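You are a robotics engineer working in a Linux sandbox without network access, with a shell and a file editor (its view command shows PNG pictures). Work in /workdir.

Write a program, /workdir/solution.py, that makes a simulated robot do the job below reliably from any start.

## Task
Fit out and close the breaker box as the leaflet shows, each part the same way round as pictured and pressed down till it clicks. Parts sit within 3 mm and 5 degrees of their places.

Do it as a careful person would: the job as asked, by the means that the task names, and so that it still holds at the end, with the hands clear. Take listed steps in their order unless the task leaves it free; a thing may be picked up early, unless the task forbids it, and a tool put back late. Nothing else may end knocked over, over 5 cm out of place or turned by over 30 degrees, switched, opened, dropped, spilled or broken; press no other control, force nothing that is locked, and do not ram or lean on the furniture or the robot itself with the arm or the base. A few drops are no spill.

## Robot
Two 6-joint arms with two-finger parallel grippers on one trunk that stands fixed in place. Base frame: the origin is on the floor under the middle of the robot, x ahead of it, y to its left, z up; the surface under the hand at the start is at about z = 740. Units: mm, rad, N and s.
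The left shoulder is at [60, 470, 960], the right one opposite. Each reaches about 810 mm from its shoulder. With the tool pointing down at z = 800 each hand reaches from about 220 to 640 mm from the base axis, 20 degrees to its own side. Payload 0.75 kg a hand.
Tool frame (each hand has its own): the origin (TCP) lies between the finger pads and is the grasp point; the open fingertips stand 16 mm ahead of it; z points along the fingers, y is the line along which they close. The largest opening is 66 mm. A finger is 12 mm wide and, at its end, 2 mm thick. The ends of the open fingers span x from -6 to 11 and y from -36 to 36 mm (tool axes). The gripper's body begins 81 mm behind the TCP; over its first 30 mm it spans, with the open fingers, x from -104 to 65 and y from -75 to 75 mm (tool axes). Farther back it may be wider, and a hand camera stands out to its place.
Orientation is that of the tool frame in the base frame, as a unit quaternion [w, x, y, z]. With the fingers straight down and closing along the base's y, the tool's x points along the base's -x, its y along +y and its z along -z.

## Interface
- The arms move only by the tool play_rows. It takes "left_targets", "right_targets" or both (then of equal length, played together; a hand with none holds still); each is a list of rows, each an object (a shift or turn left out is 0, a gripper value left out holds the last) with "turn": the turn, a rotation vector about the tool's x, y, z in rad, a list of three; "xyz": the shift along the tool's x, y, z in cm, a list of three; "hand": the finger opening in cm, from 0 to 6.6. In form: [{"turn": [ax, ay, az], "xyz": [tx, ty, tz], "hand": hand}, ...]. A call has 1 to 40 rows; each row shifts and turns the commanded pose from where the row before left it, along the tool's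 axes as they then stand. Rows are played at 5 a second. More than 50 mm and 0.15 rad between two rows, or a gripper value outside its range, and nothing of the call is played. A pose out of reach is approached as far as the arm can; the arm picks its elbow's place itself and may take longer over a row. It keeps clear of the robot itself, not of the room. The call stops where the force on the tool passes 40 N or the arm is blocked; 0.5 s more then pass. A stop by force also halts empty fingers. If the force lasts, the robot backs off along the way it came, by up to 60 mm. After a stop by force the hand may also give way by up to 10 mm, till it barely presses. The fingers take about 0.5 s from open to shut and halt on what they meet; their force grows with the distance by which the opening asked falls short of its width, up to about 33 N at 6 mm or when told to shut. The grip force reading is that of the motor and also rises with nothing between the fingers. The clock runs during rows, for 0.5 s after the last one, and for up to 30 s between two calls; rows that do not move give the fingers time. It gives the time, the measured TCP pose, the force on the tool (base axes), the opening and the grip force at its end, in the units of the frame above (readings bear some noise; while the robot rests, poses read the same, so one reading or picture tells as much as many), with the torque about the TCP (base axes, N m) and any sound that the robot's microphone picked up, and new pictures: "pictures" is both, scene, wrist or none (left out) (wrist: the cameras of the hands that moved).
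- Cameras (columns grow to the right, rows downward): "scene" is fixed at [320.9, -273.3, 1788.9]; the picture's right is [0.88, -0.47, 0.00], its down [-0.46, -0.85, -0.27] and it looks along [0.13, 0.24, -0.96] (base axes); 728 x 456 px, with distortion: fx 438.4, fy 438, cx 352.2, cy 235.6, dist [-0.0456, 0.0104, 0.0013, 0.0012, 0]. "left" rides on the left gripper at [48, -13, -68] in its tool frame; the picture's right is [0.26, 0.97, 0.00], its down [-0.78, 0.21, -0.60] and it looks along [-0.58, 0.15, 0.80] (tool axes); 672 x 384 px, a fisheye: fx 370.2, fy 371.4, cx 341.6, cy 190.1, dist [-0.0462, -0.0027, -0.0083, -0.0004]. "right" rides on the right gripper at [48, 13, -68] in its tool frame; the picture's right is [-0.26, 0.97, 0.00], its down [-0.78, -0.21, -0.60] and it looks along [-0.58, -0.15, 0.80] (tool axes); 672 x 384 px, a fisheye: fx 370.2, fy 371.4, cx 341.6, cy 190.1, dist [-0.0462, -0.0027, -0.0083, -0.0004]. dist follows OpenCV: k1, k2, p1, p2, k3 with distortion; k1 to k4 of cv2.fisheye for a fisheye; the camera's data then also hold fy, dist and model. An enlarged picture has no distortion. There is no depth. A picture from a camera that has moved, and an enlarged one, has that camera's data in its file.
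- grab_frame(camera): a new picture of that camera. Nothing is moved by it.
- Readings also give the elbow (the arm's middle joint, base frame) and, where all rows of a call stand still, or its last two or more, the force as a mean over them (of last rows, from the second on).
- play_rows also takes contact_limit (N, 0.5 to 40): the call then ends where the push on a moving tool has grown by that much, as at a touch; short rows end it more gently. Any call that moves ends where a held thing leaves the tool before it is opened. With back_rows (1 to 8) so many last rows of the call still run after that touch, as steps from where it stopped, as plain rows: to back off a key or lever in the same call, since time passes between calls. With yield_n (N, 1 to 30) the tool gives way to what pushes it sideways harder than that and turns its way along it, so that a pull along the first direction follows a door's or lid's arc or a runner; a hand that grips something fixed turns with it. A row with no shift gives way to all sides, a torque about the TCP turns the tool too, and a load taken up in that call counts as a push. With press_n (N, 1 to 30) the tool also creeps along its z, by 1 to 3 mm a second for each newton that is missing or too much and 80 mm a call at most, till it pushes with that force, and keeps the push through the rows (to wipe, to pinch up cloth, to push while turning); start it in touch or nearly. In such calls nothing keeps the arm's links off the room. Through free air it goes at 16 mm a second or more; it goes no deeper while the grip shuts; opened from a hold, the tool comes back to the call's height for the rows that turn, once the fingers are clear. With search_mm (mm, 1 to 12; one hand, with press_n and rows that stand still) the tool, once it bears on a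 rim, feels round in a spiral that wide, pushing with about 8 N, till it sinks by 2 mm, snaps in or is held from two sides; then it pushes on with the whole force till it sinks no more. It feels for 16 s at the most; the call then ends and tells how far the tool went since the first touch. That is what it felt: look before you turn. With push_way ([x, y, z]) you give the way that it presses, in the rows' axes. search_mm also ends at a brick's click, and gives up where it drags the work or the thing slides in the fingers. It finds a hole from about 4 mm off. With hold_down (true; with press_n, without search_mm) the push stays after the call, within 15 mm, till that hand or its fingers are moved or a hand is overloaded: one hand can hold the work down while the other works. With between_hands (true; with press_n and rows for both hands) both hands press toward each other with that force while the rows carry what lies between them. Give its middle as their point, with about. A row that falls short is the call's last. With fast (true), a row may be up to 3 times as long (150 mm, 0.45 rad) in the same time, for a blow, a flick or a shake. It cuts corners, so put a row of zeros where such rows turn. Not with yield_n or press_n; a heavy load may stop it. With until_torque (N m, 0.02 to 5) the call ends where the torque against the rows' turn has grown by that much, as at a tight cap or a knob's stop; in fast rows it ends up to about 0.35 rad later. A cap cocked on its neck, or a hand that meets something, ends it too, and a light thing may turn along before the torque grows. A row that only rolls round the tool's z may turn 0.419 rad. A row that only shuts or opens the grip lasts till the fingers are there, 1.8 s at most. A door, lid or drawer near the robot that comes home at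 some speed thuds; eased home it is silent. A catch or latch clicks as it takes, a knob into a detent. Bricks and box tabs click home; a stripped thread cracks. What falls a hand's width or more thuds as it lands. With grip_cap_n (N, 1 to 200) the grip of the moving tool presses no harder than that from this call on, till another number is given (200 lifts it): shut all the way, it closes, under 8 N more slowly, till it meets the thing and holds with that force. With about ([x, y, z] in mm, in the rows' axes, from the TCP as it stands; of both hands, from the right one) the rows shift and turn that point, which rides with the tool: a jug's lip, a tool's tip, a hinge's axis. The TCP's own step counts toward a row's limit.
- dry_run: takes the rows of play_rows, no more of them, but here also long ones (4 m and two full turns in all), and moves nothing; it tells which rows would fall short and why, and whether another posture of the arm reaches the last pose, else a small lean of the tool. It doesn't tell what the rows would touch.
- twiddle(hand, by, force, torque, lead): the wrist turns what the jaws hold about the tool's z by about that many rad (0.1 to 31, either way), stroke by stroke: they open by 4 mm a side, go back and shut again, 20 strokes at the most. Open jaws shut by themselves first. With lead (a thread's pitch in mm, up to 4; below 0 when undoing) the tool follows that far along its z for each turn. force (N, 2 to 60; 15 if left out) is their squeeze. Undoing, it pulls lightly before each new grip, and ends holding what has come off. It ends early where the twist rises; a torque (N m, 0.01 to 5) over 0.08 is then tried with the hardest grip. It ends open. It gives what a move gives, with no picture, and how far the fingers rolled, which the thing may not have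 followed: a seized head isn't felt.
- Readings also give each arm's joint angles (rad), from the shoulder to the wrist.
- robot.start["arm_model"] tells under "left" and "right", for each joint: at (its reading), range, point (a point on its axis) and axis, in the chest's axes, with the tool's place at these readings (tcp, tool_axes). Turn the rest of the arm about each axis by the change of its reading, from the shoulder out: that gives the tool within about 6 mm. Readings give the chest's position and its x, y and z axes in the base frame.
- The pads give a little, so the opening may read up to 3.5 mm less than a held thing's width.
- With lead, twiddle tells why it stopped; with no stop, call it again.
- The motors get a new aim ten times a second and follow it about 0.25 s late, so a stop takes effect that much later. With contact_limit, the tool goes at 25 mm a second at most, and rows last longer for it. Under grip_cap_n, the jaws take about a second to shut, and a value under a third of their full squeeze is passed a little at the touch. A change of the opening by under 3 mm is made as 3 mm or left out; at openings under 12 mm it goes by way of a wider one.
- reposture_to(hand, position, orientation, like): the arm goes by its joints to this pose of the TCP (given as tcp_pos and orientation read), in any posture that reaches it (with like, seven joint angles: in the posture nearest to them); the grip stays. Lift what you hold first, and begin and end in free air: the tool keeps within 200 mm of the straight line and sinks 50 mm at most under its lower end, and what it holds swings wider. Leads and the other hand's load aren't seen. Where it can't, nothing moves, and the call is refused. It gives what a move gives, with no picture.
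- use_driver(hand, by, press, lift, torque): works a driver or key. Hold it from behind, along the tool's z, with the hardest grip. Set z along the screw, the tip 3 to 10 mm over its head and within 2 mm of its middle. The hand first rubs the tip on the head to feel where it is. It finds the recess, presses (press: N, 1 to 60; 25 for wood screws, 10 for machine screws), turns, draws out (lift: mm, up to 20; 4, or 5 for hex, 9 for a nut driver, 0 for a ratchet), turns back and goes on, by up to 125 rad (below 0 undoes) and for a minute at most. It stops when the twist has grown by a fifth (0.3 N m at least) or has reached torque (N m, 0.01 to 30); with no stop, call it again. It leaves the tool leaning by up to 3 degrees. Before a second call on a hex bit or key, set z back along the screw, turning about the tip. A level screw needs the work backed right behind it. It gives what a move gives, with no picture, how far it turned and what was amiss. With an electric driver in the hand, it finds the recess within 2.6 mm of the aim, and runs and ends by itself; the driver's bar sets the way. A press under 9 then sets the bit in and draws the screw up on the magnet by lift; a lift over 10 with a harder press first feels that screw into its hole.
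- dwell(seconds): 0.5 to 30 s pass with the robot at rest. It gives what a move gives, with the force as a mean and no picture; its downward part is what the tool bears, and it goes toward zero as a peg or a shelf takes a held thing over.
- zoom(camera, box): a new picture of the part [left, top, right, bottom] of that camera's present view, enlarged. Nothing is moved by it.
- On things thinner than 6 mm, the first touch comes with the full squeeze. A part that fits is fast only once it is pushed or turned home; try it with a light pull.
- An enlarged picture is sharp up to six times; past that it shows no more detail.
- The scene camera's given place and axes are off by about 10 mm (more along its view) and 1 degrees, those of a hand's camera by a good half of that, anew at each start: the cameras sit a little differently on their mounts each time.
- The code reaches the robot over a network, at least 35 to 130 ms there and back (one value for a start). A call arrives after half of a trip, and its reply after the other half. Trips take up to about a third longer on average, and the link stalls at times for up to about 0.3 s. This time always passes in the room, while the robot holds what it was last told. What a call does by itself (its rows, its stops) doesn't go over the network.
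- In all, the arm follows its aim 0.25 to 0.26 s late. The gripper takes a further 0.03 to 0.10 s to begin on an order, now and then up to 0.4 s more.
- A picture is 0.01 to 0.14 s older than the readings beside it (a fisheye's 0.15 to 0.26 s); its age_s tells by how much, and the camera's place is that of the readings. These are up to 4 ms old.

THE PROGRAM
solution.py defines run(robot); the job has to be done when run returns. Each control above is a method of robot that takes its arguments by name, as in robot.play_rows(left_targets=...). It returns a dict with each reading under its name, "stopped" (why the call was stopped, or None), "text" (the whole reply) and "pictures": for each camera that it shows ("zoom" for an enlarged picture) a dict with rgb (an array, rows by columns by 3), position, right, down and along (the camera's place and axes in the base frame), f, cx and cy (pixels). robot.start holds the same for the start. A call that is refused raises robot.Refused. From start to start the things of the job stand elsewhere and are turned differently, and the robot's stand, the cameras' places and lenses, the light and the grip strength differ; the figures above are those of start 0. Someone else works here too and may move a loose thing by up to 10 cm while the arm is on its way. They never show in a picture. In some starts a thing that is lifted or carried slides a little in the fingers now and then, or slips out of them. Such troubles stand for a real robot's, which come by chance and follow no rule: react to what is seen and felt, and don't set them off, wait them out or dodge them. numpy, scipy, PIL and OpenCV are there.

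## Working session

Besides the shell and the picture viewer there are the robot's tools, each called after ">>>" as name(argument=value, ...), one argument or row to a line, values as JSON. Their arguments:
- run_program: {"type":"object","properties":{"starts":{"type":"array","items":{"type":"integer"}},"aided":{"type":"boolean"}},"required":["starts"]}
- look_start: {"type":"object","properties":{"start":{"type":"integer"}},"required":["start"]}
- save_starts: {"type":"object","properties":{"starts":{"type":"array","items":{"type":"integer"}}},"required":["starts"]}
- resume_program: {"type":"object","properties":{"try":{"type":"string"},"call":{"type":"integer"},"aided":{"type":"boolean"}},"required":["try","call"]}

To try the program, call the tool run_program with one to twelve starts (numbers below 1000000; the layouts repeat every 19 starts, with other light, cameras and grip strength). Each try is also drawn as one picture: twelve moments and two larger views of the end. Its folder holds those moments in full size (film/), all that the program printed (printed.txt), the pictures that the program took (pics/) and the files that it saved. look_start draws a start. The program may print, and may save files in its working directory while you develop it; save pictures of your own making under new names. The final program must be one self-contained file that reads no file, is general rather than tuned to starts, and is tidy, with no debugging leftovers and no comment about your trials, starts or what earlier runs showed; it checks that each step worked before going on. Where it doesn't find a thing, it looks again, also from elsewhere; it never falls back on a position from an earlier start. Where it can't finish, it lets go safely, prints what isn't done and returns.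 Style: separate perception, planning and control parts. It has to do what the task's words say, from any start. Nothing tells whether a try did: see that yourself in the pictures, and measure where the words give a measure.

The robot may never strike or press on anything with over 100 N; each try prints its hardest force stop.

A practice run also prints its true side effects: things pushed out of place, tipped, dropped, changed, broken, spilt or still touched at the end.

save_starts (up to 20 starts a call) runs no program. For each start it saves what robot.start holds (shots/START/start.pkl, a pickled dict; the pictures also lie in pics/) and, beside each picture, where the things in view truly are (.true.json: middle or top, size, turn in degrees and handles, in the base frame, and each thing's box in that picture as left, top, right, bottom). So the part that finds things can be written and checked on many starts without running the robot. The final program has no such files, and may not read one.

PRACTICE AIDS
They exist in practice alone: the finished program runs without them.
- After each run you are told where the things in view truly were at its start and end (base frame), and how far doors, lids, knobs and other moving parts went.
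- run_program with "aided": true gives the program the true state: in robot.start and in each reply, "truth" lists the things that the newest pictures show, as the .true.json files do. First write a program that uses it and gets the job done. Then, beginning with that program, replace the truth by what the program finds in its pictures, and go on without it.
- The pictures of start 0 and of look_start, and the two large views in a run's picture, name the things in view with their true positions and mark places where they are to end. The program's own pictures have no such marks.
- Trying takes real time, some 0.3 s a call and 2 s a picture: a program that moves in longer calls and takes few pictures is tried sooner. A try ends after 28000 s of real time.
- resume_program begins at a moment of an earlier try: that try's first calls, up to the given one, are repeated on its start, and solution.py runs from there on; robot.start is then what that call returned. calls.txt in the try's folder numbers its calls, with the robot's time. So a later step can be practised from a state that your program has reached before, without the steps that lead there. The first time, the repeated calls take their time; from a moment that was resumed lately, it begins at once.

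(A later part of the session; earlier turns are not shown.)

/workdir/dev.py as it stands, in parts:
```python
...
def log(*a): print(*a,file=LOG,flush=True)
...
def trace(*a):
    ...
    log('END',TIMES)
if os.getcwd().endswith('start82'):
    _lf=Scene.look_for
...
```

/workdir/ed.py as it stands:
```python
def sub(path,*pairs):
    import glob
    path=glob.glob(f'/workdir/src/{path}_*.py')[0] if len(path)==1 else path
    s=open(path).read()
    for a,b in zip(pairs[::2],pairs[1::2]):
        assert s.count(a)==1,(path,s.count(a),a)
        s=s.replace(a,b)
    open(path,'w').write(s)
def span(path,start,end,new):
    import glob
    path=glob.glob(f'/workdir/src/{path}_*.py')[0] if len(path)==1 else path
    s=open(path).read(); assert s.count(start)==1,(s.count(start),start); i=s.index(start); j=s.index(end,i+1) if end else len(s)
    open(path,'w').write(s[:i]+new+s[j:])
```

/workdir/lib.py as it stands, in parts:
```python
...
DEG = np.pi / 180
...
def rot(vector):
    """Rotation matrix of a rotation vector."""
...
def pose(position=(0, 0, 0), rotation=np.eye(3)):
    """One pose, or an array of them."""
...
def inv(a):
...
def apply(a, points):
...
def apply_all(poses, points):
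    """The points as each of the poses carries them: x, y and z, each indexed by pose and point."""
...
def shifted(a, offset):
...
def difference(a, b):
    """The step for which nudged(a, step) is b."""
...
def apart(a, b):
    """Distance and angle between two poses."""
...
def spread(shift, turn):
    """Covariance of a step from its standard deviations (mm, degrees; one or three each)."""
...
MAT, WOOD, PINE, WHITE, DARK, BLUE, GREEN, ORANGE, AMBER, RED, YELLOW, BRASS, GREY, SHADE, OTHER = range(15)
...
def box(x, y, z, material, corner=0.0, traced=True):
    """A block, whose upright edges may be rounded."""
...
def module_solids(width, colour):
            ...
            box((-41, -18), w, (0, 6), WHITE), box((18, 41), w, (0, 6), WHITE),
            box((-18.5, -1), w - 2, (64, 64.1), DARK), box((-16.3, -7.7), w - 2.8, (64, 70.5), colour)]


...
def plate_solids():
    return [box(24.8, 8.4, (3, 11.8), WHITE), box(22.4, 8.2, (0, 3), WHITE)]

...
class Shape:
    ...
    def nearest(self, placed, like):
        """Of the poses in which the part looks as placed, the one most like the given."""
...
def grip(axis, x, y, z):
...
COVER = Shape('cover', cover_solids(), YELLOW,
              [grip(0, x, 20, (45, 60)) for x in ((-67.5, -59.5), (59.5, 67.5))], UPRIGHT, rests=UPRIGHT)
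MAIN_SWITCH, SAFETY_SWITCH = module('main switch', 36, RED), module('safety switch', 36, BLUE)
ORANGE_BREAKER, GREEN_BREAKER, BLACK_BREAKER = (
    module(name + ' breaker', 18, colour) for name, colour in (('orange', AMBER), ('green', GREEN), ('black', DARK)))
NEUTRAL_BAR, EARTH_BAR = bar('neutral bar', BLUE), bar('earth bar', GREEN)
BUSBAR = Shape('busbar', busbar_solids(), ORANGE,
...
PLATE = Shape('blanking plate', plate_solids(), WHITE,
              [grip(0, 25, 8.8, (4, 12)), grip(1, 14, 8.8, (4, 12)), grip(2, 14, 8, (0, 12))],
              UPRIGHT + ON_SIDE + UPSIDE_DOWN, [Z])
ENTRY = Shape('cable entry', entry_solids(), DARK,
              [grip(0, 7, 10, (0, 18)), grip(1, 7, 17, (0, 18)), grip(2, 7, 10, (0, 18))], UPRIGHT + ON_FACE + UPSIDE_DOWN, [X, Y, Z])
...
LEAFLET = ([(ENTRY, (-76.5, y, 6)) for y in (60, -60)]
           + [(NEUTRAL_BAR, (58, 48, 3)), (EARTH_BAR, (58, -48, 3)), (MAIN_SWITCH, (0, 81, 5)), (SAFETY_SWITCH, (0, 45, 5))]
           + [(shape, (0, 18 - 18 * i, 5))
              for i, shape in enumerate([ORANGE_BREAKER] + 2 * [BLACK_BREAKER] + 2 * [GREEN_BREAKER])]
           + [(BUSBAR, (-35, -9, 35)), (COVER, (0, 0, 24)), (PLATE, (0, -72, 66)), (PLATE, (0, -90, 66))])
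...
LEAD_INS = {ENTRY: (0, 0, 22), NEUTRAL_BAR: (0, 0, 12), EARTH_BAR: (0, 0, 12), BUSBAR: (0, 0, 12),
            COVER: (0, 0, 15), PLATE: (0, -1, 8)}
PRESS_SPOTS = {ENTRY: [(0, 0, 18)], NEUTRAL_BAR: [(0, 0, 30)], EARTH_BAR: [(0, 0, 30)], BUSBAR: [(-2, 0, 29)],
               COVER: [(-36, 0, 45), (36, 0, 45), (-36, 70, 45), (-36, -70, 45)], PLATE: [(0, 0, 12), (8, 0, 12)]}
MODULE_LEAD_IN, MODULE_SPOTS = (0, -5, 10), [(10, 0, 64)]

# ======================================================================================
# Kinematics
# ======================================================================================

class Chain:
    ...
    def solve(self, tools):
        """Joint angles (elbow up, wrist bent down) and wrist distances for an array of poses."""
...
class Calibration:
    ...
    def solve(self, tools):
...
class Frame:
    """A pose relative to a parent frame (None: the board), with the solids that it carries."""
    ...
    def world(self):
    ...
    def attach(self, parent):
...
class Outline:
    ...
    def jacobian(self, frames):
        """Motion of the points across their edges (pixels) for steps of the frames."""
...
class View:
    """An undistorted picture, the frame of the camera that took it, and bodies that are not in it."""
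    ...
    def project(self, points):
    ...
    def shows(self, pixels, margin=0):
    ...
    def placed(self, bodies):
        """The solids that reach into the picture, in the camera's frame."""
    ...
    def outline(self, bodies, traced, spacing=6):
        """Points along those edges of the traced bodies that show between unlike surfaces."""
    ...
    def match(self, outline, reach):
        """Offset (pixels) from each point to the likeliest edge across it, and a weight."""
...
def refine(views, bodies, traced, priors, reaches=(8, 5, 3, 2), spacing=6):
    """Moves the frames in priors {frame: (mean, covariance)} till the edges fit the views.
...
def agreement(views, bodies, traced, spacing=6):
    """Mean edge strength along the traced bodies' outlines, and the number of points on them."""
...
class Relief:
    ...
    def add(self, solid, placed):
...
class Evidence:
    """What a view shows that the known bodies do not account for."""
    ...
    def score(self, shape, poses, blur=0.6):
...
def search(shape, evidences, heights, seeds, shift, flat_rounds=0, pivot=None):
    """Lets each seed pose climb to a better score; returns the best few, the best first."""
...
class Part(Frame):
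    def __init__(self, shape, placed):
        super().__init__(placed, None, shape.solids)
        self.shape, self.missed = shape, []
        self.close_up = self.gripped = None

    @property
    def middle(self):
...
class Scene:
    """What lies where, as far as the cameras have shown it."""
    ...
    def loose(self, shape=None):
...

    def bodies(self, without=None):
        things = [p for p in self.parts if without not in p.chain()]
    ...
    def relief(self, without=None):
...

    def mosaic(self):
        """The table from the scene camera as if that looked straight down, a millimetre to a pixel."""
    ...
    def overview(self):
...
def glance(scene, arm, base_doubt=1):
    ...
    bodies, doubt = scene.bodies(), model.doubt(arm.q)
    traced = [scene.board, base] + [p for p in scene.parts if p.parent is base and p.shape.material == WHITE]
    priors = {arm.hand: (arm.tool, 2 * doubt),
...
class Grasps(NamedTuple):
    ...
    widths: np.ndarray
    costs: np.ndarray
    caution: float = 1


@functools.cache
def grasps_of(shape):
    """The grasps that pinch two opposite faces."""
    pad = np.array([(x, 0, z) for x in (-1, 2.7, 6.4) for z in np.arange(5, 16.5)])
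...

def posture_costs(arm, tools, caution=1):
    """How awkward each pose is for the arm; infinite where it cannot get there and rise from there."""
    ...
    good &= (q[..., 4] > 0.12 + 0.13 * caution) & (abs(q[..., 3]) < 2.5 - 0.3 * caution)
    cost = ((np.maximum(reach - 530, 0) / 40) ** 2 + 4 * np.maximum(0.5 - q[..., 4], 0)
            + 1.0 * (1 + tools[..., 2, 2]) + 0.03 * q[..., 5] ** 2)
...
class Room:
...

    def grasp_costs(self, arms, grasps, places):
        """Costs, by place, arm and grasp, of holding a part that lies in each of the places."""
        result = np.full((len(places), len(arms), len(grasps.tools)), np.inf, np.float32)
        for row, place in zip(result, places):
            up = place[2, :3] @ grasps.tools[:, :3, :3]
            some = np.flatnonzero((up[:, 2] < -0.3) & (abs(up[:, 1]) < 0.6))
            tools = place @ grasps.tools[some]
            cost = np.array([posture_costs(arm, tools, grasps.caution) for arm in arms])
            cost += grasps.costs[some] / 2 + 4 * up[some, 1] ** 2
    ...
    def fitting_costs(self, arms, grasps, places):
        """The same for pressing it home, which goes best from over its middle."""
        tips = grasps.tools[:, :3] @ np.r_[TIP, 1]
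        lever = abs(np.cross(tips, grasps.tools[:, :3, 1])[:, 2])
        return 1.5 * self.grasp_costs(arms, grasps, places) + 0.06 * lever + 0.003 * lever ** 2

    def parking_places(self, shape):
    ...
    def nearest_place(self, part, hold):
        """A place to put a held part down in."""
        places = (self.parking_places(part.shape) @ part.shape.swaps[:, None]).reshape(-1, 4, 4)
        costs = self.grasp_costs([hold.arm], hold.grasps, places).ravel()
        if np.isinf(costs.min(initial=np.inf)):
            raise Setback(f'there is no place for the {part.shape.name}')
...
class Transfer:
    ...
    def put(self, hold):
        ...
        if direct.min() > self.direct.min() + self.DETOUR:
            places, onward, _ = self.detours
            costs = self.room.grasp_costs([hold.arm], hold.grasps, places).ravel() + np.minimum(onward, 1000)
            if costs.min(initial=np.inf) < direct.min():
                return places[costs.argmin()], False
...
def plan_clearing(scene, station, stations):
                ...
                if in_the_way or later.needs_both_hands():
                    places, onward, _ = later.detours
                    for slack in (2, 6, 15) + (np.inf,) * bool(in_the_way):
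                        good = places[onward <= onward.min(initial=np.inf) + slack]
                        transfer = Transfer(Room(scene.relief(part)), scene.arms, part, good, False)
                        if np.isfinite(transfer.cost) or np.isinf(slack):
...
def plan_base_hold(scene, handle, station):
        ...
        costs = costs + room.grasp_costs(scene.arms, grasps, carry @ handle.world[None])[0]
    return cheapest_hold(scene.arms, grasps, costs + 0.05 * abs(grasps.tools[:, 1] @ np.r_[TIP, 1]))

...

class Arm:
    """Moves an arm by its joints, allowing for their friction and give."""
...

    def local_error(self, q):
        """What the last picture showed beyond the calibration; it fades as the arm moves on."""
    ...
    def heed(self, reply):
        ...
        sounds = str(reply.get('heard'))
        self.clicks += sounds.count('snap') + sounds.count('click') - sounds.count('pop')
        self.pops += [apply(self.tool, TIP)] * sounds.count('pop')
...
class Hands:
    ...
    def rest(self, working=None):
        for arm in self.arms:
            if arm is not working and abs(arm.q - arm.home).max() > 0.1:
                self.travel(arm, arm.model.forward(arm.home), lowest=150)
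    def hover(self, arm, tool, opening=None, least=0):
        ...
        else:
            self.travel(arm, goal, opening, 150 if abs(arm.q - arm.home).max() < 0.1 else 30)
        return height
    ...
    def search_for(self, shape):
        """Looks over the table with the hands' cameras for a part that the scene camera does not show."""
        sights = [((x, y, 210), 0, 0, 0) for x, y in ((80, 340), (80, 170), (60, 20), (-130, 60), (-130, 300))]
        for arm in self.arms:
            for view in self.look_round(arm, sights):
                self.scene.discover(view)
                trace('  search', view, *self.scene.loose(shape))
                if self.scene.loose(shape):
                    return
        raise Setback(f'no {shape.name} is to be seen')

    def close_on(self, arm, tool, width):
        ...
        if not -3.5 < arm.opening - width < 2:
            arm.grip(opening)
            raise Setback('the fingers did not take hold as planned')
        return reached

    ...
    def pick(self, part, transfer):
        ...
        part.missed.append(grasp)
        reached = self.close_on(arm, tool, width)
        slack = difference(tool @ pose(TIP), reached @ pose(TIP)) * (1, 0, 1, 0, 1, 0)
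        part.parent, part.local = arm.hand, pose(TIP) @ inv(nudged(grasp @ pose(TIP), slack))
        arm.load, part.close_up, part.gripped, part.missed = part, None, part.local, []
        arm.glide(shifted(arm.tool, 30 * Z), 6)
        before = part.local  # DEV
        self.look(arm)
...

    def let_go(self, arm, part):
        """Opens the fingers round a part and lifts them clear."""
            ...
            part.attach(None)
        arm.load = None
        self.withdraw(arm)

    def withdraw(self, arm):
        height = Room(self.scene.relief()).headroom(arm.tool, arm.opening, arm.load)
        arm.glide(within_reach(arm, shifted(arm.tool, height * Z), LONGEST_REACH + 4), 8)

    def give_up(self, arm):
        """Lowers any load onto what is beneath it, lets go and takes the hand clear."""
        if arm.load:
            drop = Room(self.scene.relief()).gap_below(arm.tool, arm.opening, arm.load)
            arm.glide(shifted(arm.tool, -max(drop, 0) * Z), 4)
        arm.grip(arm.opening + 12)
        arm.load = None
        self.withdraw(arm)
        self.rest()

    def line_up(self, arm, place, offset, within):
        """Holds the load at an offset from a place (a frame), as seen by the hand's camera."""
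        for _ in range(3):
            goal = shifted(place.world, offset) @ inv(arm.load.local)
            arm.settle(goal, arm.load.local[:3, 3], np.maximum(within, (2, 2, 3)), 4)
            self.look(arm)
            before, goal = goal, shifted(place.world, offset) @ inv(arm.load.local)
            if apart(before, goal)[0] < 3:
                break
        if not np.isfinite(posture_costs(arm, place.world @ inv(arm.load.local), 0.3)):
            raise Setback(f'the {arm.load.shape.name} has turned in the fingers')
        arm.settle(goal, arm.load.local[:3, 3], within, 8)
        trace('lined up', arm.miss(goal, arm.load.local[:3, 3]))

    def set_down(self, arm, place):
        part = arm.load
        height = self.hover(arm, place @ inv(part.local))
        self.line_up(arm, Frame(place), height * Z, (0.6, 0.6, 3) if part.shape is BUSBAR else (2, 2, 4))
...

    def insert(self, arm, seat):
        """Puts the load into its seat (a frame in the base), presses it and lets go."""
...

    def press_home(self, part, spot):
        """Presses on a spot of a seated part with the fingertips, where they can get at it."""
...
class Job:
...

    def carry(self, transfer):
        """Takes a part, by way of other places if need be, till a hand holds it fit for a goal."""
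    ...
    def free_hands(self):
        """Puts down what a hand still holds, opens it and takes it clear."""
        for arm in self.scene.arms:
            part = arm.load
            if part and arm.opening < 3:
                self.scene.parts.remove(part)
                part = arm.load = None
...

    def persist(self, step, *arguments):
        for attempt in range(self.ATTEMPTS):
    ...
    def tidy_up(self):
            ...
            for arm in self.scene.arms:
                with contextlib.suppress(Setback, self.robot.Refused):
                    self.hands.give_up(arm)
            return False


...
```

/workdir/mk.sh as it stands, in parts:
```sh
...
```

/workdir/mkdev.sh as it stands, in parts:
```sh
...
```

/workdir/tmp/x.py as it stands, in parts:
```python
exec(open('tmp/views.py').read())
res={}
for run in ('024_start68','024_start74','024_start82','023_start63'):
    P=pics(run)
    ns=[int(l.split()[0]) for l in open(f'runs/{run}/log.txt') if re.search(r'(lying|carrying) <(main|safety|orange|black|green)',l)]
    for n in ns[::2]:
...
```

```bash
cd /workdir && python3 - <<'EOF'
from ed import *
sub('b',"box((-18.5, -1), w - 2, (64, 64.1), DARK), box((-16.3, -7.7), w - 2.8, (64, 70.5), colour)]","box((-17.2, 0.7), w - 2.1, (64, 64.1), DARK), box((-15.4, -7.5), w - 2.8, (64, 70.5), colour)]")
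EOF
./mk.sh; cat > tmp/dims.py <<'EOF'
exec(open('tmp/views.py').read())
eqs={}
for run in ('024_start68','024_start74','024_start82','023_start63','023_start51','023_start64','023_start53'):
    P=pics(run)
    ns=[int(l.split()[0]) for l in open(f'runs/{run}/log.txt') if re.search(r'(lying|carrying) <',l)]
    for n in ns:
        if n not in P: continue
        v,bodies,parts,d=restore(run,n,P)
        for p in parts:
            if np.linalg.norm(p.middle-v.camera.world[:3,3])<130+p.shape.radius and v.shows(v.project(p.middle),-100):
                if agreement([v],bodies,[p])[0]<0.25: continue
                refine([v],bodies,[p],{p:(p.local,spread(0.7,0.7))},(5,3))
                o=v.outline(bodies,[p],5)
                if len(o)<20: continue
                off,w=v.match(o,6); J=o.jacobian([p]); rows=[]
                name={'safety switch':'main switch','green breaker':'black breaker','orange breaker':'black breaker','earth bar':'neutral bar'}.get(p.shape.name,p.shape.name)
                A=np.zeros((len(o),6*len(p.solids)))
                for i in range(len(o)):
                    k=p.solids.index(o.solid[i]); lo,hi=o.solid[i].vertices.min(0),o.solid[i].vertices.max(0)
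                    for ax in range(3):
                        for side,b in enumerate((lo,hi)):
                            if abs(o.point[i,ax]-b[ax])<1e-3: A[i,6*k+2*ax+side]=J[i,ax]
                eqs.setdefault(name,[]).append((A,J,off,w**2*np.bincount(o.edge)[o.edge]**-0.5))
for name,E in eqs.items():
    n=E[0][0].shape[1]; x=np.zeros(n); steps=[np.zeros(6)]*len(E)
    for width in (4,3,2,1.5,1.5):
        H=np.zeros((n,n)); g=np.zeros(n)
        for i,(A,J,off,w0) in enumerate(E):
            w=w0/(1+((off-A@x-J@steps[i])/width)**2)**2
            C=np.linalg.inv(J.T@(w[:,None]*J)+np.linalg.inv(spread(0.7,0.7))); B=A.T@(w[:,None]*J)
            H+=A.T@(w[:,None]*A)-B@C@B.T; g+=A.T@(w*off)-B@C@J.T@(w*off); steps[i]=C@J.T@(w*(off-A@x))
        x=np.linalg.solve(H+np.eye(n)*3+np.diag(np.diag(H))*0.02,g)
    print('##',name,len(E))
    for k,s in enumerate(SH[name].solids):
        b=np.c_[s.vertices.min(0),s.vertices.max(0)].ravel()
        t=' '.join(f"{'xxyyzz'[j]}{b[j]:.1f}{x[6*k+j]:+.1f}({H[6*k+j,6*k+j]**.5:.0f})" for j in range(6) if H[6*k+j,6*k+j]>25 and abs(x[6*k+j])>0.25)
        if t: print('  ',k,t)
EOF
time python3 - < tmp/dims.py
```

```text
## neutral bar 116
## cable entry 130
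   0 z0.2+0.5(16) z17.8-0.3(25)
   1 z0.2+0.4(18) z17.8-0.3(26)
## base 240
   0 z0.0+0.5(12)
   1 z3.0+0.4(15)
   2 x-78.0-0.3(15) x-75.0-0.9(10) z3.0+0.3(7) z6.0+0.3(10)
   4 z3.0+0.6(8) z37.8-0.4(14)
   5 z3.0-0.3(17)
   8 y-108.0-0.3(15) z10.0+0.6(18)
   9 x-12.5-0.4(29)
   10 x-74.5-0.5(10)
   11 x74.5+1.3(9)
   12 x48.5+0.4(28) x51.5+0.3(17) y-77.5+0.4(10) y-18.5-0.3(9) z3.0+0.5(18) z11.0-0.6(21)
   13 z3.0+0.8(6) z11.0-0.6(9)
   14 y-18.5-0.7(6) z3.0+0.8(6) z11.0-0.4(14)
   15 y-18.5-0.4(11) z11.0-0.4(8)
   17 y116.0+0.5(7)
   20 x-74.5-0.4(16) y107.5-0.3(15)
   21 y107.5-0.3(10)
   22 y18.5+0.5(8) z3.0+0.7(16) z11.0-0.5(20)
   23 y18.5+0.3(10) y21.5-0.4(9)
   24 x64.5-0.3(7) z3.0+0.9(5) z11.0-0.5(12)
   25 y77.5-0.4(6)
## black breaker 499
   0 z6.0-0.7(17)
   3 x41.0+0.3(15)
   4 z64.0+0.3(48)
   5 z64.0+0.3(21)
## busbar 49
   0 x6.4-0.3(17) z8.0+0.3(14)
   2 y-42.0-0.3(5)
## blanking plate 70
   0 y-8.4-0.5(24) y8.4+0.4(24)
## main switch 195
   0 z6.0-0.9(28)
   5 x-7.5+0.3(61) z64.0+0.8(27)
## cover 55
   0 x-72.0-0.3(7)
   1 y-99.1-0.9(11)
   2 z42.0+0.3(14) z45.0-1.4(9)
   3 z42.0+1.0(7) z45.0-0.6(9)
   4 z45.0-0.4(14)
   6 z0.0+0.5(7)
   8 x-67.3-0.5(24) y34.7-0.8(6) z45.0+0.6(11) z60.0-0.9(16)
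   11 z45.0-0.4(11)
   12 y120.0-0.3(9)
   15 z60.0-0.8(12)
   18 z45.0+0.4(12) z45.1+0.3(19)
real	1m17.697s
user	1m17.850s
sys	0m0.504s
```

```bash
cd /workdir && cat ed.py; python3 - <<'EOF'
from ed import *
sub('b',"box(24.8, 8.4, (3, 11.8), WHITE), box(22.4, 8.2, (0, 3), WHITE)","box(24.8, 8.8, (3, 11.8), WHITE), box(22.4, 8.4, (0, 3), WHITE)",
 "PLATE: (0, -1, 8)}","PLATE: (0, -4, 6)}")

# planning
sub('g',"""    costs: np.ndarray
    caution: float = 1
""","""    costs: np.ndarray
    caution: float = 1

    @property
    def tips(self):
        return self.tools[:, :3] @ np.r_[TIP, 1]
""",
"def posture_costs(arm, tools, caution=1):","def posture_costs(arm, tools, caution=1, strain=1):",
"    cost = ((np.maximum(reach - 530, 0) / 40) ** 2 + 4","    cost = (strain * (np.maximum(reach - 530, 0) / 40) ** 2 + 4",
"    def grasp_costs(self, arms, grasps, places):","    def grasp_costs(self, arms, grasps, places, strain=1):",
"""np.inf, np.float32)
        for row, place""","""np.inf, np.float32)
        strain = np.broadcast_to(strain, len(grasps.tools))
        for row, place""",
"posture_costs(arm, tools, grasps.caution) for","posture_costs(arm, tools, grasps.caution, strain[some]) for",
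'''which goes best from over its middle."""
        tips = grasps.tools[:, :3] @ np.r_[TIP, 1]
        lever = abs(np.cross(tips, grasps.tools[:, :3, 1])[:, 2])
        return 1.5 * self.grasp_costs(arms, grasps, places) + 0.06 * lever + 0.003 * lever ** 2
''','''which goes best from over its middle; a stretched arm leans a tall part over."""
        lever, strain = abs(np.cross(grasps.tips, grasps.tools[:, :3, 1])[:, 2]), 1 + (grasps.tips[:, 2] / 40) ** 4
        return 1.5 * self.grasp_costs(arms, grasps, places, strain) + 0.06 * lever + 0.003 * lever ** 2

    def releasing_costs(self, hold, places):
        """The places, each raised by the little that the fingers need to let go there, and their costs."""
        drops = np.array([0, 3, 6, 10])
        costs = np.array([self.grasp_costs([hold.arm], hold.grasps, shifted(places, drop * Z)).ravel() + 3 * drop for drop in drops])
        return shifted(places, drops[costs.argmin(0), None] * Z), costs.min(0)
''',
"""        places = (self.parking_places(part.shape) @ part.shape.swaps[:, None]).reshape(-1, 4, 4)
        costs = self.grasp_costs([hold.arm], hold.grasps, places).ravel()
""","""        places, costs = self.releasing_costs(hold, np.concatenate(self.parking_places(part.shape) @ part.shape.swaps[:, None]))
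""",
"""            places, onward, _ = self.detours
            costs = self.room.grasp_costs([hold.arm], hold.grasps, places).ravel() + np.minimum(onward, 1000)
""","""            places, costs = self.room.releasing_costs(hold, self.detours[0])
            costs += np.minimum(self.detours[1], 1000)
""",
"0.05 * abs(grasps.tools[:, 1] @ np.r_[TIP, 1]))","0.05 * abs(grasps.tips[:, 1]))",
"""                    places, onward, _ = later.detours
                    for slack""","""                    places, onward, _ = later.detours
                    free = ~swept_by_base(scene.base.local, np.stack(apply_all(places, shape.skin)[:2], -1), 10).any(1)
                    places, onward = places[free], onward[free]
                    for slack""")
EOF
./mk.sh; cat t9.py; cat t10.py | head -70
```

```text
def sub(path,*pairs):
    import glob
    path=glob.glob(f'/workdir/src/{path}_*.py')[0] if len(path)==1 else path
    s=open(path).read()
    for a,b in zip(pairs[::2],pairs[1::2]):
        assert s.count(a)==1,(path,s.count(a),a)
        s=s.replace(a,b)
    open(path,'w').write(s)
def span(path,start,end,new):
    import glob
    path=glob.glob(f'/workdir/src/{path}_*.py')[0] if len(path)==1 else path
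    s=open(path).read(); assert s.count(start)==1,(s.count(start),start); i=s.index(start); j=s.index(end,i+1) if end else len(s)
    open(path,'w').write(s[:i]+new+s[j:])
from t8 import *
def desc(T): 
    return 'l%d'%round(np.arccos(-T[2,2])/DEG)
for k in [int(a) for a in sys.argv[1:]] or RUNS:
    sc=get(k); t=time.process_time(); S=plan_stations(sc); out=[]
    for (sh,g),st in S.items():
        if st is not sc.base.local and apart(st,sc.base.local)[0]>5: out.append('[%d]'%round(55-st[0,3]))
        for _ in range(6):
            tr=st is not sc.base.local and plan_clearing(sc,st,{l:S[l] for l in LEAFLET[LEAFLET.index((sh,g)):]})
            if not tr: break
            p=tr.part; out.append('clear:'+p.shape.name[:3]+'%.0f'%tr.cost); done=False
            while not done: p.local,done=tr.put(tr.take(p.world))
        sc.base.local=st
        c=[(Transfer(Room(sc.relief(p)),sc.arms,p,st@pose(g)@sh.twins,True),p) for p in sc.loose(sh)]
        tr,p=min(c,key=lambda c:c[0].take(c[1].world).cost); s=sh.name[:3]+':'
        for i in range(5):
            h=tr.take(p.world)
            if not np.isfinite(h.cost):
                s+='NUDGE'
                try: plan_nudge(sc,tr); p.local=plan_nudge.outcome; continue
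                except Setback: s+='FAIL'; break
            if i==0: s+='%.0f'%h.cost
            place,done=tr.put(h); s+=h.arm.name[0].upper()+('(%s>%s w%d)'%(desc(p.world@h.grasp),desc(place@h.grasp),round(h.width)) if len(sys.argv)>1 else ''); p.local=place
            if done: break
        out.append(s); p.parent=sc.base; p.local=pose(g)
    print(k,'%.0fs'%(time.process_time()-t),*out)
# logic test with a stub robot
from t8 import *
import traceback
st=load('runs/016_start19/survey.pkl')[0]['start']
class R:
    class Refused(Exception): pass
    start=st; n=0; t=0
    def reposture_to(s,hand,**kw): return s.play_rows(**{hand+'_targets':[{}]})
    def play_rows(s,**kw):
        (k,rows),=kw.items(); a=s.arms[k.split('_')[0]]; s.n+=1; s.t+=0.6+0.2*len(rows); lo,hi=a.lags(a.q)-a.learnt_lag-a.trim; q=np.clip(a.q,a.aim-hi,a.aim-lo); o=a.opening
        if 'hand' in rows[0]: o=max(rows[0]['hand']*10,s.width-1)
        return {a.name+'_joint angles':np.insert(q,2,0),a.name+'_gripper_width':o,a.name+'_contact_force':[0,0,0],'stopped':None,'text':''}
co=Hands.close_on
def close_on(s,arm,tool,w):
    arm.robot.width=w; r=co(s,arm,tool,w); arm.robot.width=0; return r
Hands.close_on=close_on
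def press(s,g,p,f,c): s.clicks+=1; s.robot.n+=4; return True
Arm.press=press; lib.glance=lambda *a:None; lib.refit_held=lambda *a:1; Scene.relocate=lambda *a:True; Scene.overview=lambda s:0; Scene.strays=lambda *a:[]; Scene.survey=lambda *a:0
for k in [int(a) for a in sys.argv[1:]] or RUNS:
    sc=get(k); r=R(); r.width=0; r.arms={a.name:a for a in sc.arms}; t=time.process_time(); out=[]
    lib.print=lambda *a: out.append(a[-1]) if 'clicked' not in a[0] else 0
    for a in sc.arms:
        a.robot=r; a.load=None; a.pops=[]; a.shoulder=pose(st['chest position']+a.chain.shoulder); a.q=a.aim=a.home=a.chain.solve(inv(a.shoulder)@leaning_tool([200,700*a.side,1000],50*a.side,0,0))[0]; a.place_frames()
    j=Job(r); j.scene=sc; j.hands=Hands(sc); j.ATTEMPTS=3
    try: j.open_lines=plan_stations(sc); j.work(); out.append(j.tidy_up())
    except Setback as e: out.append(e)
    print(k,'calls',r.n,'t %.0f cpu %.0f'%(r.t,time.process_time()-t),*out)
```

```bash
cd /workdir && python3 - <<'EOF'
from ed import *
sub('e',"""        self.shape, self.missed = shape, []
        self.close_up = self.gripped = None
""","""        self.shape, self.close_up = shape, None
        self.gripped = None   # its pose in the hand when it was taken
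        self.missed = []      # grasps that have failed
        self.refusals = 0     # how often it has gone into its seat without a click
        self.fast = False     # whether it has withstood a pull
""")
sub('f',"""    def bodies(self, without=None):""","""    def fitted(self):
        return [p for p in self.parts if p.parent is self.base]

    def bodies(self, without=None):""",
"""    def mosaic(self):""",'''    def find_base(self):
        """Looks from above whether the base has slid, and where to."""
        base, bodies, rng = self.base, self.bodies(), np.random.default_rng(0)
        view = View(self.zoom(base.middle - (130, 170, 0), base.middle + (130, 170, 0)), self.camera)
        traced, before = [base] + self.fitted(), base.local
        results = [(1.1 * agreement([view], bodies, traced)[0] + 0.02, before)]
        top = next((p for p in traced if p.shape is COVER), base)
        evidence, seeds = Evidence(view, self.bodies(base)), before[None]
        for size in (1, 0.4, 0.15, 0.06):
            steps = rng.normal(size=(1000, 3)) * (30, 30, 8 * DEG) * size
            poses = np.repeat(seeds, 1000 // len(seeds), 0) @ pose(steps * (X + Y), Rotation.from_rotvec(steps * Z).as_matrix())
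            seeds = poses[np.argsort(-evidence.score(top.shape, poses @ inv(before) @ top.world, 1.5))[:10]]
        for base.local, tilt in ((before, 0.2), (seeds[0], 1)):
            leeway = base.leeway((4, 4, 1.5 * tilt), (tilt, tilt, 2))
            refine([view], bodies, traced, {base: (base.local, leeway)}, (12, 8, 8, 5, 3, 2))
            results.append((agreement([view], bodies, traced)[0] / (1 + tilt / 10), base.local))
        base.local = max(results, key=lambda r: r[0])[1]
        trace('  base?', *[r[0] for r in results], (base.local - before)[:3, 3], base, view)

    def mosaic(self):''',
"traced = [scene.board, base] + [p for p in scene.parts if p.parent is base and p.shape.material == WHITE]",
"traced = [scene.board, base] + [p for p in scene.fitted() if p.shape.material == WHITE]")
EOF
./mk.sh; sed -n 1,40p t8.py; cat > tmp/x.py <<'EOF'
exec(open('tmp/views.py').read())
import lib,sys,time
class U(pickle.Unpickler):
    def find_class(s,m,n):
        if n=='Spy': return type('Spy',(),{})
        if n=='shape_named': return SH.get
        if m.startswith('<') or m in('solution','__main__'): return getattr(lib,n)
        return super().find_class(m,n)
def job(run,n): return U(open(f'runs/{run}/job{n}.pkl','rb')).load()
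EOF
cat tmp/x.py | sed 1d >> tmp/views.py
cat > tmp/x.py <<'EOF'
exec(open('tmp/views.py').read())
out=[]
lib.trace=lambda *a: out.append(np.array(a[1:4]))
rng=np.random.default_rng(1)
for run in ('024_start68','024_start85','023_start63'):
    P=pics(run)
    for f in sorted(glob.glob(f'runs/{run}/job*.pkl'),key=lambda f:int(f.split('job')[1][:-4]))[::2]:
        n=int(f.split('job')[1][:-4])
        if n+1 not in P: continue
        sc=job(run,n).scene; pic=picture(P[n+1]); sc.zoom=lambda *a:pic; b=sc.base.local; s=''
        for d in ((0,0,0),(1,4,0.5),(5,25,4),(-40,50,10)):
            sc.base.local=shifted(b@pose([0,0,0],rot(Z*d[2]*DEG)),(d[0],d[1],0)); t=time.time(); sc.find_base(); e=difference(b,sc.base.local)
            s+=f' | {out[-1]} {np.r_[e[:2],e[5]/DEG].round(1)}'
        print(run[-2:],n,re.sub(' +',' ',s),'%.1fs'%(time.time()-t))
EOF
python3 - < tmp/x.py
```

```text
from t4 import *
SH={s.name:s for s in LARGEST_FIRST}
def get(k):
    src={16:8,6:4,10:15,18:15}.get(k,k); sc=pickle.load(open(f'tmp/scene{src}.pkl','rb'))
    for p in sc.parts: p.shape=SH[p.shape]; p.missed=[]
    for a in sc.arms: a.model.shoulder=shifted(a.model.shoulder,board_of(src)-board_of(k))
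    return sc
if __name__=='__main__':
  print([len(grasps_of(s)[0]) for s in LARGEST_FIRST]); seen=set()
  for k in range(19):
    if BOARDS[k] in seen: continue
    seen.add(BOARDS[k])
    for s in (0,40,75,130):
        sc=get(k); sc.parts=[sc.base]; sc.base.local=drawn_out(s) if s<100 else shifted(NEST,[-s,0,6]); out=[]; worst=0
        for sh,g in LEAFLET:
            room=Room(sc.relief()); c=room.fitting_costs(sc.arms,sh,sc.base.world@pose(g)@sh.twins).min((0,2)); out.append('/'.join('%.0f'%v if v<99 else '-' for v in c)); worst=max(worst,c.min())
            p=Part(sh,pose(g)); p.parent=sc.base; sc.parts.append(p)
        print(BOARDS[k],'%3d'%s,*out)
        if worst<6: break
68 65  | [0.46 0.38 0.36] [0. 0. 0.] | [0.36 0.38 0.35] [0.1 0.7 0.1] | [0.21 0.17 0.36] [ 0. 0.4 -0. ] | [0.08 0.1 0.36] [0.1 0.4 0. ] 0.3s
68 353  | [0.46 0.41 0.38] [0. 0. 0.] | [0.36 0.4 0.38] [-0.3 0.2 -0.2] | [0.19 0.15 0.38] [-0.3 0.2 -0.3] | [0.06 0.04 0.38] [-0.3 0.2 -0.3] 0.2s
68 473  | [0.47 0.38 0.37] [0. 0. 0.] | [0.39 0.37 0.36] [1. 4. 0.5] | [0.18 0.21 0.36] [-0.3 0.5 0. ] | [0.05 0.05 0.36] [0.2 1. 0. ] 0.3s
68 606  | [0.45 0.39 0.36] [0. 0. 0.] | [0.41 0.39 0.37] [1. 4. 0.5] | [0.25 0.2 0.37] [-0.1 1.9 0.3] | [0.1 0.08 0.37] [0.2 2.3 0.2] 0.3s
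68 672  | [0.45 0.37 0.35] [0. 0. 0.] | [0.41 0.38 0.36] [1. 4. 0.5] | [0.23 0.24 0.35] [ 0.5 1.5 -0. ] | [0.11 0.08 0.35] [1.1 1.8 0.1] 0.3s
68 812  | [0.44 0.37 0.35] [0. 0. 0.] | [0.38 0.37 0.35] [0.9 4. 0.5] | [0.23 0.25 0.35] [-0.4 0.5 0.1] | [0.1 0.08 0.35] [-0.1 1.3 0.2] 0.3s
68 912  | [0.39 0.38 0.36] [0. 0. 0.] | [0.38 0.38 0.36] [0.9 4. 0.5] | [0.19 0.21 0.36] [2.3 0.7 0.3] | [0.12 0.1 0.36] [2.9 1. 0.1] 0.3s
68 1002  | [0.45 0.39 0.36] [0. 0. 0.] | [0.35 0.39 0.36] [0.3 0.5 0.7] | [0.17 0.27 0.37] [-0.2 0.4 0.8] | [0.08 0.05 0.36] [0.4 1.3 0.9] 0.4s
85 61  | [0.44 0.37 0.34] [0. 0. 0.] | [0.35 0.36 0.35] [-0.1 1.3 0.1] | [0.18 0.15 0.35] [-0.2 0.8 -0.2] | [0.05 0.04 0.35] [-0.2 0.7 -0.1] 0.2s
85 516  | [0.44 0.37 0.35] [0. 0. 0.] | [0.39 0.37 0.35] [1. 4. 0.5] | [0.2 0.16 0.35] [0.3 0.5 0.1] | [0.05 0.05 0.35] [0.3 0.4 0.1] 0.2s
85 699  | [0.41 0.38 0.36] [0. 0. 0.] | [0.36 0.38 0.36] [-1.6 -0.2 0.8] | [0.14 0.15 0.36] [-1.6 -0.5 0.8] | [0.06 0.03 0.34] [-0.4 -0.3 1.5] 0.2s
85 931  | [0.42 0.41 0.37] [0. 0. 0.] | [0.39 0.4 0.37] [ 0.9 1.2 -0.8] | [0.23 0.19 0.37] [ 0.9 1.2 -0.7] | [0.1 0.06 0.37] [ 1.3 1.5 -0.7] 0.2s
63 62  | [0.51 0.44 0.41] [0. 0. 0.] | [0.42 0.44 0.41] [-0.3 0.3 -0. ] | [0.21 0.19 0.4 ] [-0.1 0.3 0.1] | [0.1 0.09 0.39] [-0.1 0.3 0.2] 0.2s
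63 150  | [0.45 0.39 0.36] [0. 0. 0.] | [0.44 0.39 0.36] [1. 4. 0.5] | [0.19 0.21 0.36] [-0.5 0.3 -0.2] | [0.09 0.07 0.36] [-0.5 0.4 -0.2] 0.2s
63 286  | [0.45 0.37 0.34] [0. 0. 0.] | [0.39 0.36 0.34] [1. 4. 0.5] | [0.14 0.12 0.34] [-1.8 0.5 -0.1] | [0.04 0.04 0.34] [-1.7 0.5 -0. ] 0.2s
63 414  | [0.51 0.42 0.39] [0. 0. 0.] | [0.43 0.42 0.39] [1. 4. 0.5] | [0.22 0.18 0.39] [ 0. 0.6 -0.2] | [0.1 0.09 0.39] [ 0.1 0.5 -0.2] 0.3s
63 487  | [0.5 0.42 0.38] [0. 0. 0.] | [0.43 0.41 0.38] [1. 4. 0.5] | [0.21 0.2 0.38] [ 0. 1. -0.3] | [0.11 0.1 0.38] [ 0.1 1. -0.3] 0.3s
63 568  | [0.51 0.44 0.42] [0. 0. 0.] | [0.44 0.43 0.41] [1. 4. 0.5] | [0.17 0.22 0.41] [-0.2 -0.2 -0. ] | [0.12 0.08 0.42] [-0.2 -0.1 -0. ] 0.3s
63 642  | [0.45 0.39 0.36] [0. 0. 0.] | [0.39 0.39 0.36] [0.3 0.8 0.1] | [0.17 0.16 0.37] [ 0.4 -0.4 -0. ] | [0.13 0.11 0.23] [-5.8 -4.6 5.9] 0.3s
63 737  | [0.52 0.45 0.42] [0. 0. 0.] | [0.42 0.45 0.42] [0.6 0.1 0.5] | [0.17 0.29 0.42] [-0.2 -0.7 0.5] | [0.09 0.07 0.42] [-0.1 -0.5 0.2] 0.4s
```

```bash
cd /workdir && python3 - <<'EOF'
from ed import *
sub('f',"""        traced, before = [base] + self.fitted(), base.local
        results = [(1.1 * agreement([view], bodies, traced)[0] + 0.02, before)]
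""","""        traced, before = [base] + self.fitted(), base.local
        results = [(0.2, before)]
""",
"""        base.local = max(results, key=lambda r: r[0])[1]
        trace('  base?', *[r[0] for r in results], (base.local - before)[:3, 3], base, view)
""","""        base.local = max(results, key=lambda r: r[0])[1]
        trace('  base?', *[r[0] for r in results[1:]], (base.local - before)[:3, 3], base, view)
        shift, turn = apart(before, base.local)
        if shift < 1.8 and turn < 1.2 * DEG:
            base.local = before
""")
sub('h',"sounds.count('snap') + sounds.count('click') - sounds.count('pop')","sounds.count('snap') - sounds.count('pop')",
'''class Arm:''','''class Empty(Setback):
    """The fingers shut on nothing."""


class Arm:''')
sub('i',"""            arm.grip(opening)
            raise Setback('the fingers did not take hold as planned')
""","""            failure = Empty if arm.opening < 1 else Setback
            arm.grip(opening)
            raise failure('the fingers did not take hold as planned')
""",
"""        reached = self.close_on(arm, tool, width)
        slack""","""        try:
            reached = self.close_on(arm, tool, width)
        except Empty:
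            self.scene.dismiss(part)
            raise
        slack""",
"""        arm.glide(shifted(arm.tool, 30 * Z), 6)
        before""","""        self.lift(arm, part)
        before""",
'''    def let_go(self, arm, part):''','''    def lift(self, arm, part):
        """Raises what the fingers have taken; a part that proves fast in the base is left there."""
        start = arm.tool
        seats = [pose(place) for shape, place in LEAFLET if shape is part.shape
                 and np.linalg.norm(apply(self.scene.base.local, place + shape.middle) - part.middle) < 6]
        for height in (15, 30) if seats else (30,):
            arm.glide(shifted(start, height * Z), 6)
            trace('  lifted', height, arm.miss(start, TIP))
            if seats and arm.miss(start, TIP)[2] < 0.4 * height:
                arm.glide(start, 4)
                part.parent, part.local, part.fast = self.scene.base, seats[0], True
                self.let_go(arm, part)
                raise Setback(f'the {part.shape.name} is fast in its seat')

    def let_go(self, arm, part):''',
"""        arm.load = None
        self.withdraw(arm)

    def withdraw""","""        arm.load = None
        try:
            self.withdraw(arm)
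        except Stopped:  # The robot may take the parting for a slip.
            self.withdraw(arm)

    def withdraw""")
span('i','    def give_up(self, arm):','    def line_up','''    def give_up(self, arm):
        """Lowers any load onto what is beneath it, lets go and takes the hand clear."""
        if arm.load:
            drop = Room(self.scene.relief()).gap_below(arm.tool, arm.opening, arm.load)
            with contextlib.suppress(Stopped):
                arm.glide(shifted(arm.tool, -max(drop, 0) * Z), 4)
            arm.load.attach(None)
        arm.load = None
        arm.grip(arm.opening + 12)
        self.withdraw(arm)

    def put_away(self, arm):
        """Puts down what a hand still holds, opens it and takes it clear."""
        part = arm.load
        if part and arm.opening < 3:
            self.scene.parts.remove(part)
            part = arm.load = None
        arm.relax()
        if not part:
            arm.grip(max(arm.opening + 4, 14))
        self.withdraw(arm)
        if part:
            self.look(arm)
            hold = Hold(arm, inv(part.local), arm.opening + 1, 0)
            self.set_down(arm, Room(self.scene.relief()).nearest_place(part, hold))

''')
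span('i','    def insert(self, arm, seat):','    def press_home','''    def seems_seated(self, arm, seat):
        self.look(arm)
        middle = pose(arm.load.shape.middle)
        error = difference(seat.world @ middle, arm.load.world @ middle)
        trace('  seated?', error / np.r_[1, 1, 1, DEG, DEG, DEG])
        return (abs(error) < (1.3, 1.8, 3, 6 * DEG, 4 * DEG, 4 * DEG)).all()

    def insert(self, arm, seat):
        """Presses the load into its seat (a frame in the base) and lets go.  Returns False, still holding it, if it cannot."""
        part, shape, clicks, pops = arm.load, arm.load.shape, arm.clicks, len(arm.pops)
        lead = np.array(LEAD_INS.get(shape, MODULE_LEAD_IN))
        aside = lead * (1, 1, 0)
        height = self.hover(arm, shifted(seat.world, aside) @ inv(part.local))
        if height > lead[2] + 10 and aside.any() or height > lead[2] + 20:
            self.line_up(arm, seat, aside + height * Z, (1.5, 1.5, 5))
        for bias in ROW_BIASES if aside.any() else BIASES:
            arm.glide(shifted(seat.world, lead + 3 * Z) @ inv(part.local), 8)
            self.line_up(arm, seat, lead[2] * Z + 0.25 * aside + bias, (0.8, 0.8, 2.5))
            goal, point = shifted(seat.world, bias) @ inv(part.local), part.local[:3, 3]
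            if went_in := arm.work_in(goal, point):
                arm.press(goal, point, FIRST_PUSHES.get(shape, 30) + 4 * min(part.refusals, 2), clicks)
            refused = arm.clicks == clicks and len(arm.pops) == pops
            part.refusals += went_in and refused
            if not refused or went_in and (shape is COVER or part.refusals > 2 and self.seems_seated(arm, seat)):
                part.parent, part.local = seat.parent, seat.local
                self.let_go(arm, part)
                return True
            arm.relax()
            arm.glide(shifted(arm.tool, (lead[2] + 3 - arm.miss(goal, point)[2]) * Z), 5)
            self.scene.find_base()
            self.look(arm, 2)
            if went_in and shape is ENTRY:
                break
        return False

''')
sub('b',"MODULE_LEAD_IN, MODULE_SPOTS = (0, -5, 10), [(10, 0, 64)]","""MODULE_LEAD_IN, MODULE_SPOTS = (0, -5, 10), [(10, 0, 64)]
FIRST_PUSHES = {COVER: 10, PLATE: 22}

# Where a part is aimed, try by try.  One in the row clicks only right against its neighbour.
BIASES = np.array([(0, 0, 0), (-0.5, 0, 0), (0.5, 0, 0), (-1, 0, 0)])
ROW_BIASES = np.array([(0, 0.5, 0), (0, 2, 0), (-0.5, 0, 0), (0.5, 3.5, 0)])""")
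span('j','    def carry(self, transfer):','    def persist','''    def carry(self, transfer, hold=None):
        """Takes a part, by way of other places if need be, till a hand holds it fit for a goal."""
        part = transfer.part
        self.handled.add(part)
        if not hold and (np.isinf(transfer.cost) or len(part.missed) > 2):
            part.missed = []
            self.hands.nudge(transfer)
            raise Setback(f'the {part.shape.name} had to be pushed free')
        for _ in range(6):
            hold = hold or self.hands.pick(part, transfer)
            place, final = transfer.put(hold)
            trace('put', final, place[:3, 3], place[2, :3])
            if final:
                return hold.arm, place
            self.hands.set_down(hold.arm, place)
            hold = None
        raise Setback(f'the {part.shape.name} cannot be turned the right way')

    def move_base(self, station):
        scene = self.scene
        for _ in range(3):
            scene.find_base()
            shift, turn = apart(scene.base.local, station)
            if shift < 2.5 and turn < 0.9 * DEG if station is STATIONS[0] else shift < 9 and turn < 4 * DEG:
                return
            for _ in scene.loose():
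                if not (transfer := plan_clearing(scene, station, self.open_lines)):
                    break
                self.hands.set_down(*self.carry(transfer))
            self.hands.drag_base(station)
        raise Setback('the base does not go where it should')

    def get_ready(self, line):
        """Checks what lies where and brings the base within reach.  Returns the transfer for the line."""
        scene, shape = self.scene, line[0]
        if scene.strays(scene.overview()) or not scene.loose(shape):
            self.take_stock()
        if not scene.loose(shape) or scene.missing(shape) and shape in self.tried:
            self.hands.search_for(shape)
        if not scene.loose(shape):
            raise Setback(f'no {shape.name} is to be seen')
        self.move_base(self.open_lines[line])
        transfer = plan_fitting(scene, line, scene.base.local)
        if np.isinf(transfer.cost) and (station := plan_other_station(scene, line)) is not None:
            self.open_lines[line] = station
            self.move_base(station)
            transfer = plan_fitting(scene, line, scene.base.local)
        return transfer

    def fit(self, transfer, place):
        part, shape, hold = transfer.part, transfer.shape, None
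        self.tried.add(shape)
        if abs(part.local[2, 2]) < 0.7 and not part.refusals:
            part.local = min(part.local @ shape.twins, key=lambda placed: transfer.take(placed).cost)
        for _ in range(2):
            arm, goal = self.carry(transfer, hold)
            refusals = part.refusals
            if self.hands.insert(arm, Frame(shape.nearest(pose(place), goal), self.scene.base)):
                return
            if shape is not ENTRY or part.refusals == refusals:
                break
            # A cable entry looks the same upside down, and only the missing click gives that away.
            part.local = part.gripped = part.local @ shape.twins[1]
            hold = Hold(arm, inv(part.local), arm.opening + 1, 0)
        part.missed.append(inv(part.local))
        raise Setback(f'the {shape.name} does not go home')

    def secure(self, part):
        """Presses on a part, and on any that has popped out, till all have clicked."""
        arms, fitted = self.scene.arms, self.scene.fitted()
        pops = [at for arm in arms for at in arm.pops]
        suspects = [part] + sorted(fitted if pops else [], key=lambda p: np.linalg.norm(pops - p.middle, axis=1).min())[:4]
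        touches = [(p, spot) for p in suspects + [part] * bool(pops) for spot in PRESS_SPOTS.get(p.shape, MODULE_SPOTS)]
        while sum(arm.clicks for arm in arms) < len(fitted):
            if touches:
                self.hands.press_home(*touches.pop(0))
            elif part.fast:
                arms[0].clicks += 1
            else:
                part.attach(None)
                part.local = min(part.local @ part.shape.twins, key=lambda placed: placed[2, 2])
                self.handled.add(part)
                raise Setback(f'the {part.shape.name} does not click')
        for arm in arms:
            arm.pops = []

    def do_line(self, line):
        place = line[1]
        while not (seated := [p for p in self.scene.fitted() if np.linalg.norm(p.local[:3, 3] - place) < 5]):
            self.fit(self.get_ready(line), place)
        self.secure(seated[0])

    def free_hands(self):
        for arm in self.scene.arms:
            for _ in range(2):
                with contextlib.suppress(Setback, self.robot.Refused):
                    if not arm.at_rest:
                        self.hands.put_away(arm)
                    break
            else:
                trace('SETBACK giving up the load')
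                self.hands.give_up(arm)

    def take_stock(self):
        self.free_hands()
        self.hands.rest()
        self.scene.find_base()
        self.scene.survey(self.handled)
        self.handled = set()

''')
sub('j',"""            for arm in self.scene.arms:
                with contextlib.suppress(Setback, self.robot.Refused):
                    self.hands.give_up(arm)
""","""            with contextlib.suppress(Setback, self.robot.Refused):
                self.free_hands()
                self.hands.rest()
""")
sub('h',"""    def local_error(self, q):""","""    @property
    def at_rest(self):
        return abs(self.q - self.home).max() < 0.1

    def local_error(self, q):""")
sub('i',"if arm is not working and abs(arm.q - arm.home).max() > 0.1:","if arm is not working and not arm.at_rest:",
"150 if abs(arm.q - arm.home).max() < 0.1 else 30","150 if arm.at_rest else 30",
"""                if self.scene.loose(shape):
                    return
        raise Setback(f'no {shape.name} is to be seen')
""","""                if len(self.scene.loose(shape)) > known:
                    return
""",
"""(-130, 300))]
""","""(-130, 300))]
        known = len(self.scene.loose(shape))
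""")
s=open('dev.py').read(); open('dev.py','w').write(s[:s.index("if os.getcwd().endswith('start82')")])
sub('t8.py',"p.missed=[]","p.missed=[]; p.refusals=0; p.fast=False")
sub('t10.py',"Scene.survey=lambda *a:0","Scene.survey=lambda *a:0; Scene.find_base=lambda *a:0")
EOF
./mkdev.sh; (python3 t9.py 9 12 1 > tmp/a.txt 2>&1 & python3 t9.py 16 17 10 > tmp/b.txt 2>&1; wait); cat tmp/a.txt tmp/b.txt | sed -E 's/\([^)]*\)//g'
```

```text
9 52s cab:6RL cab:6RR [75] neu:10RL ear:3R mai:14LLL saf:21LLLLL ora:5L bla:9L bla:8LL gre:7LR gre:9LLR bus:2L cov:2R bla:3R bla:3R
12 39s cab:7RL cab:6RR [110] clear:neu4 clear:bus2 neu:5L [75] ear:2R mai:NUDGELL saf:26LLLLL ora:9LL bla:9LRR bla:9LRR gre:9LRR gre:9LRR bus:2R cov:1R bla:2R bla:2R
1 35s cab:5RL cab:6RR [75] neu:6RL ear:6RR mai:1L saf:17LLLL ora:5L bla:9L bla:8LL gre:8LR gre:10LLR bus:2L cov:2R bla:3R bla:3R
16 38s cab:6RL [75] cab:8RR neu:7RL [145] clear:ear5 clear:bus3 ear:5L [110] mai:20LLLL saf:NUDGELLLL ora:3L bla:5L bla:7LL [145] gre:3L gre:5L [110] bus:6L cov:4R bla:6R bla:7R
17 41s cab:4RL cab:10RRL [75] neu:8RL ear:7RL mai:11LLL saf:14LRLL ora:2L bla:3L bla:6LL gre:6L gre:9L bus:1L cov:2R bla:5R bla:9R
10 39s cab:3RL cab:5RR [40] neu:5RL ear:4R mai:9LRL saf:2L ora:3L bla:5L bla:5LR gre:5LR gre:5LR bus:2L cov:2R bla:2R bla:2R
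```

```bash
cd /workdir && (python3 t10.py 12 > tmp/a.txt 2>&1 & python3 t10.py 0 > tmp/b.txt 2>&1; wait); tail -5 tmp/a.txt tmp/b.txt 2>/dev/null || (tail -n 8 tmp/a.txt; tail -n 8 tmp/b.txt); cp -r src bak/src025; df -h /workdir | tail -1; du -sh runs
```

```text
12 calls 344 t 596 cpu 32 the main switch had to be pushed free the main switch had to be pushed free the main switch had to be pushed free too many setbacks
0 calls 786 t 1200 cpu 42 True
/dev/vda        252G   11G   71G  13% /
8.4G	runs
```

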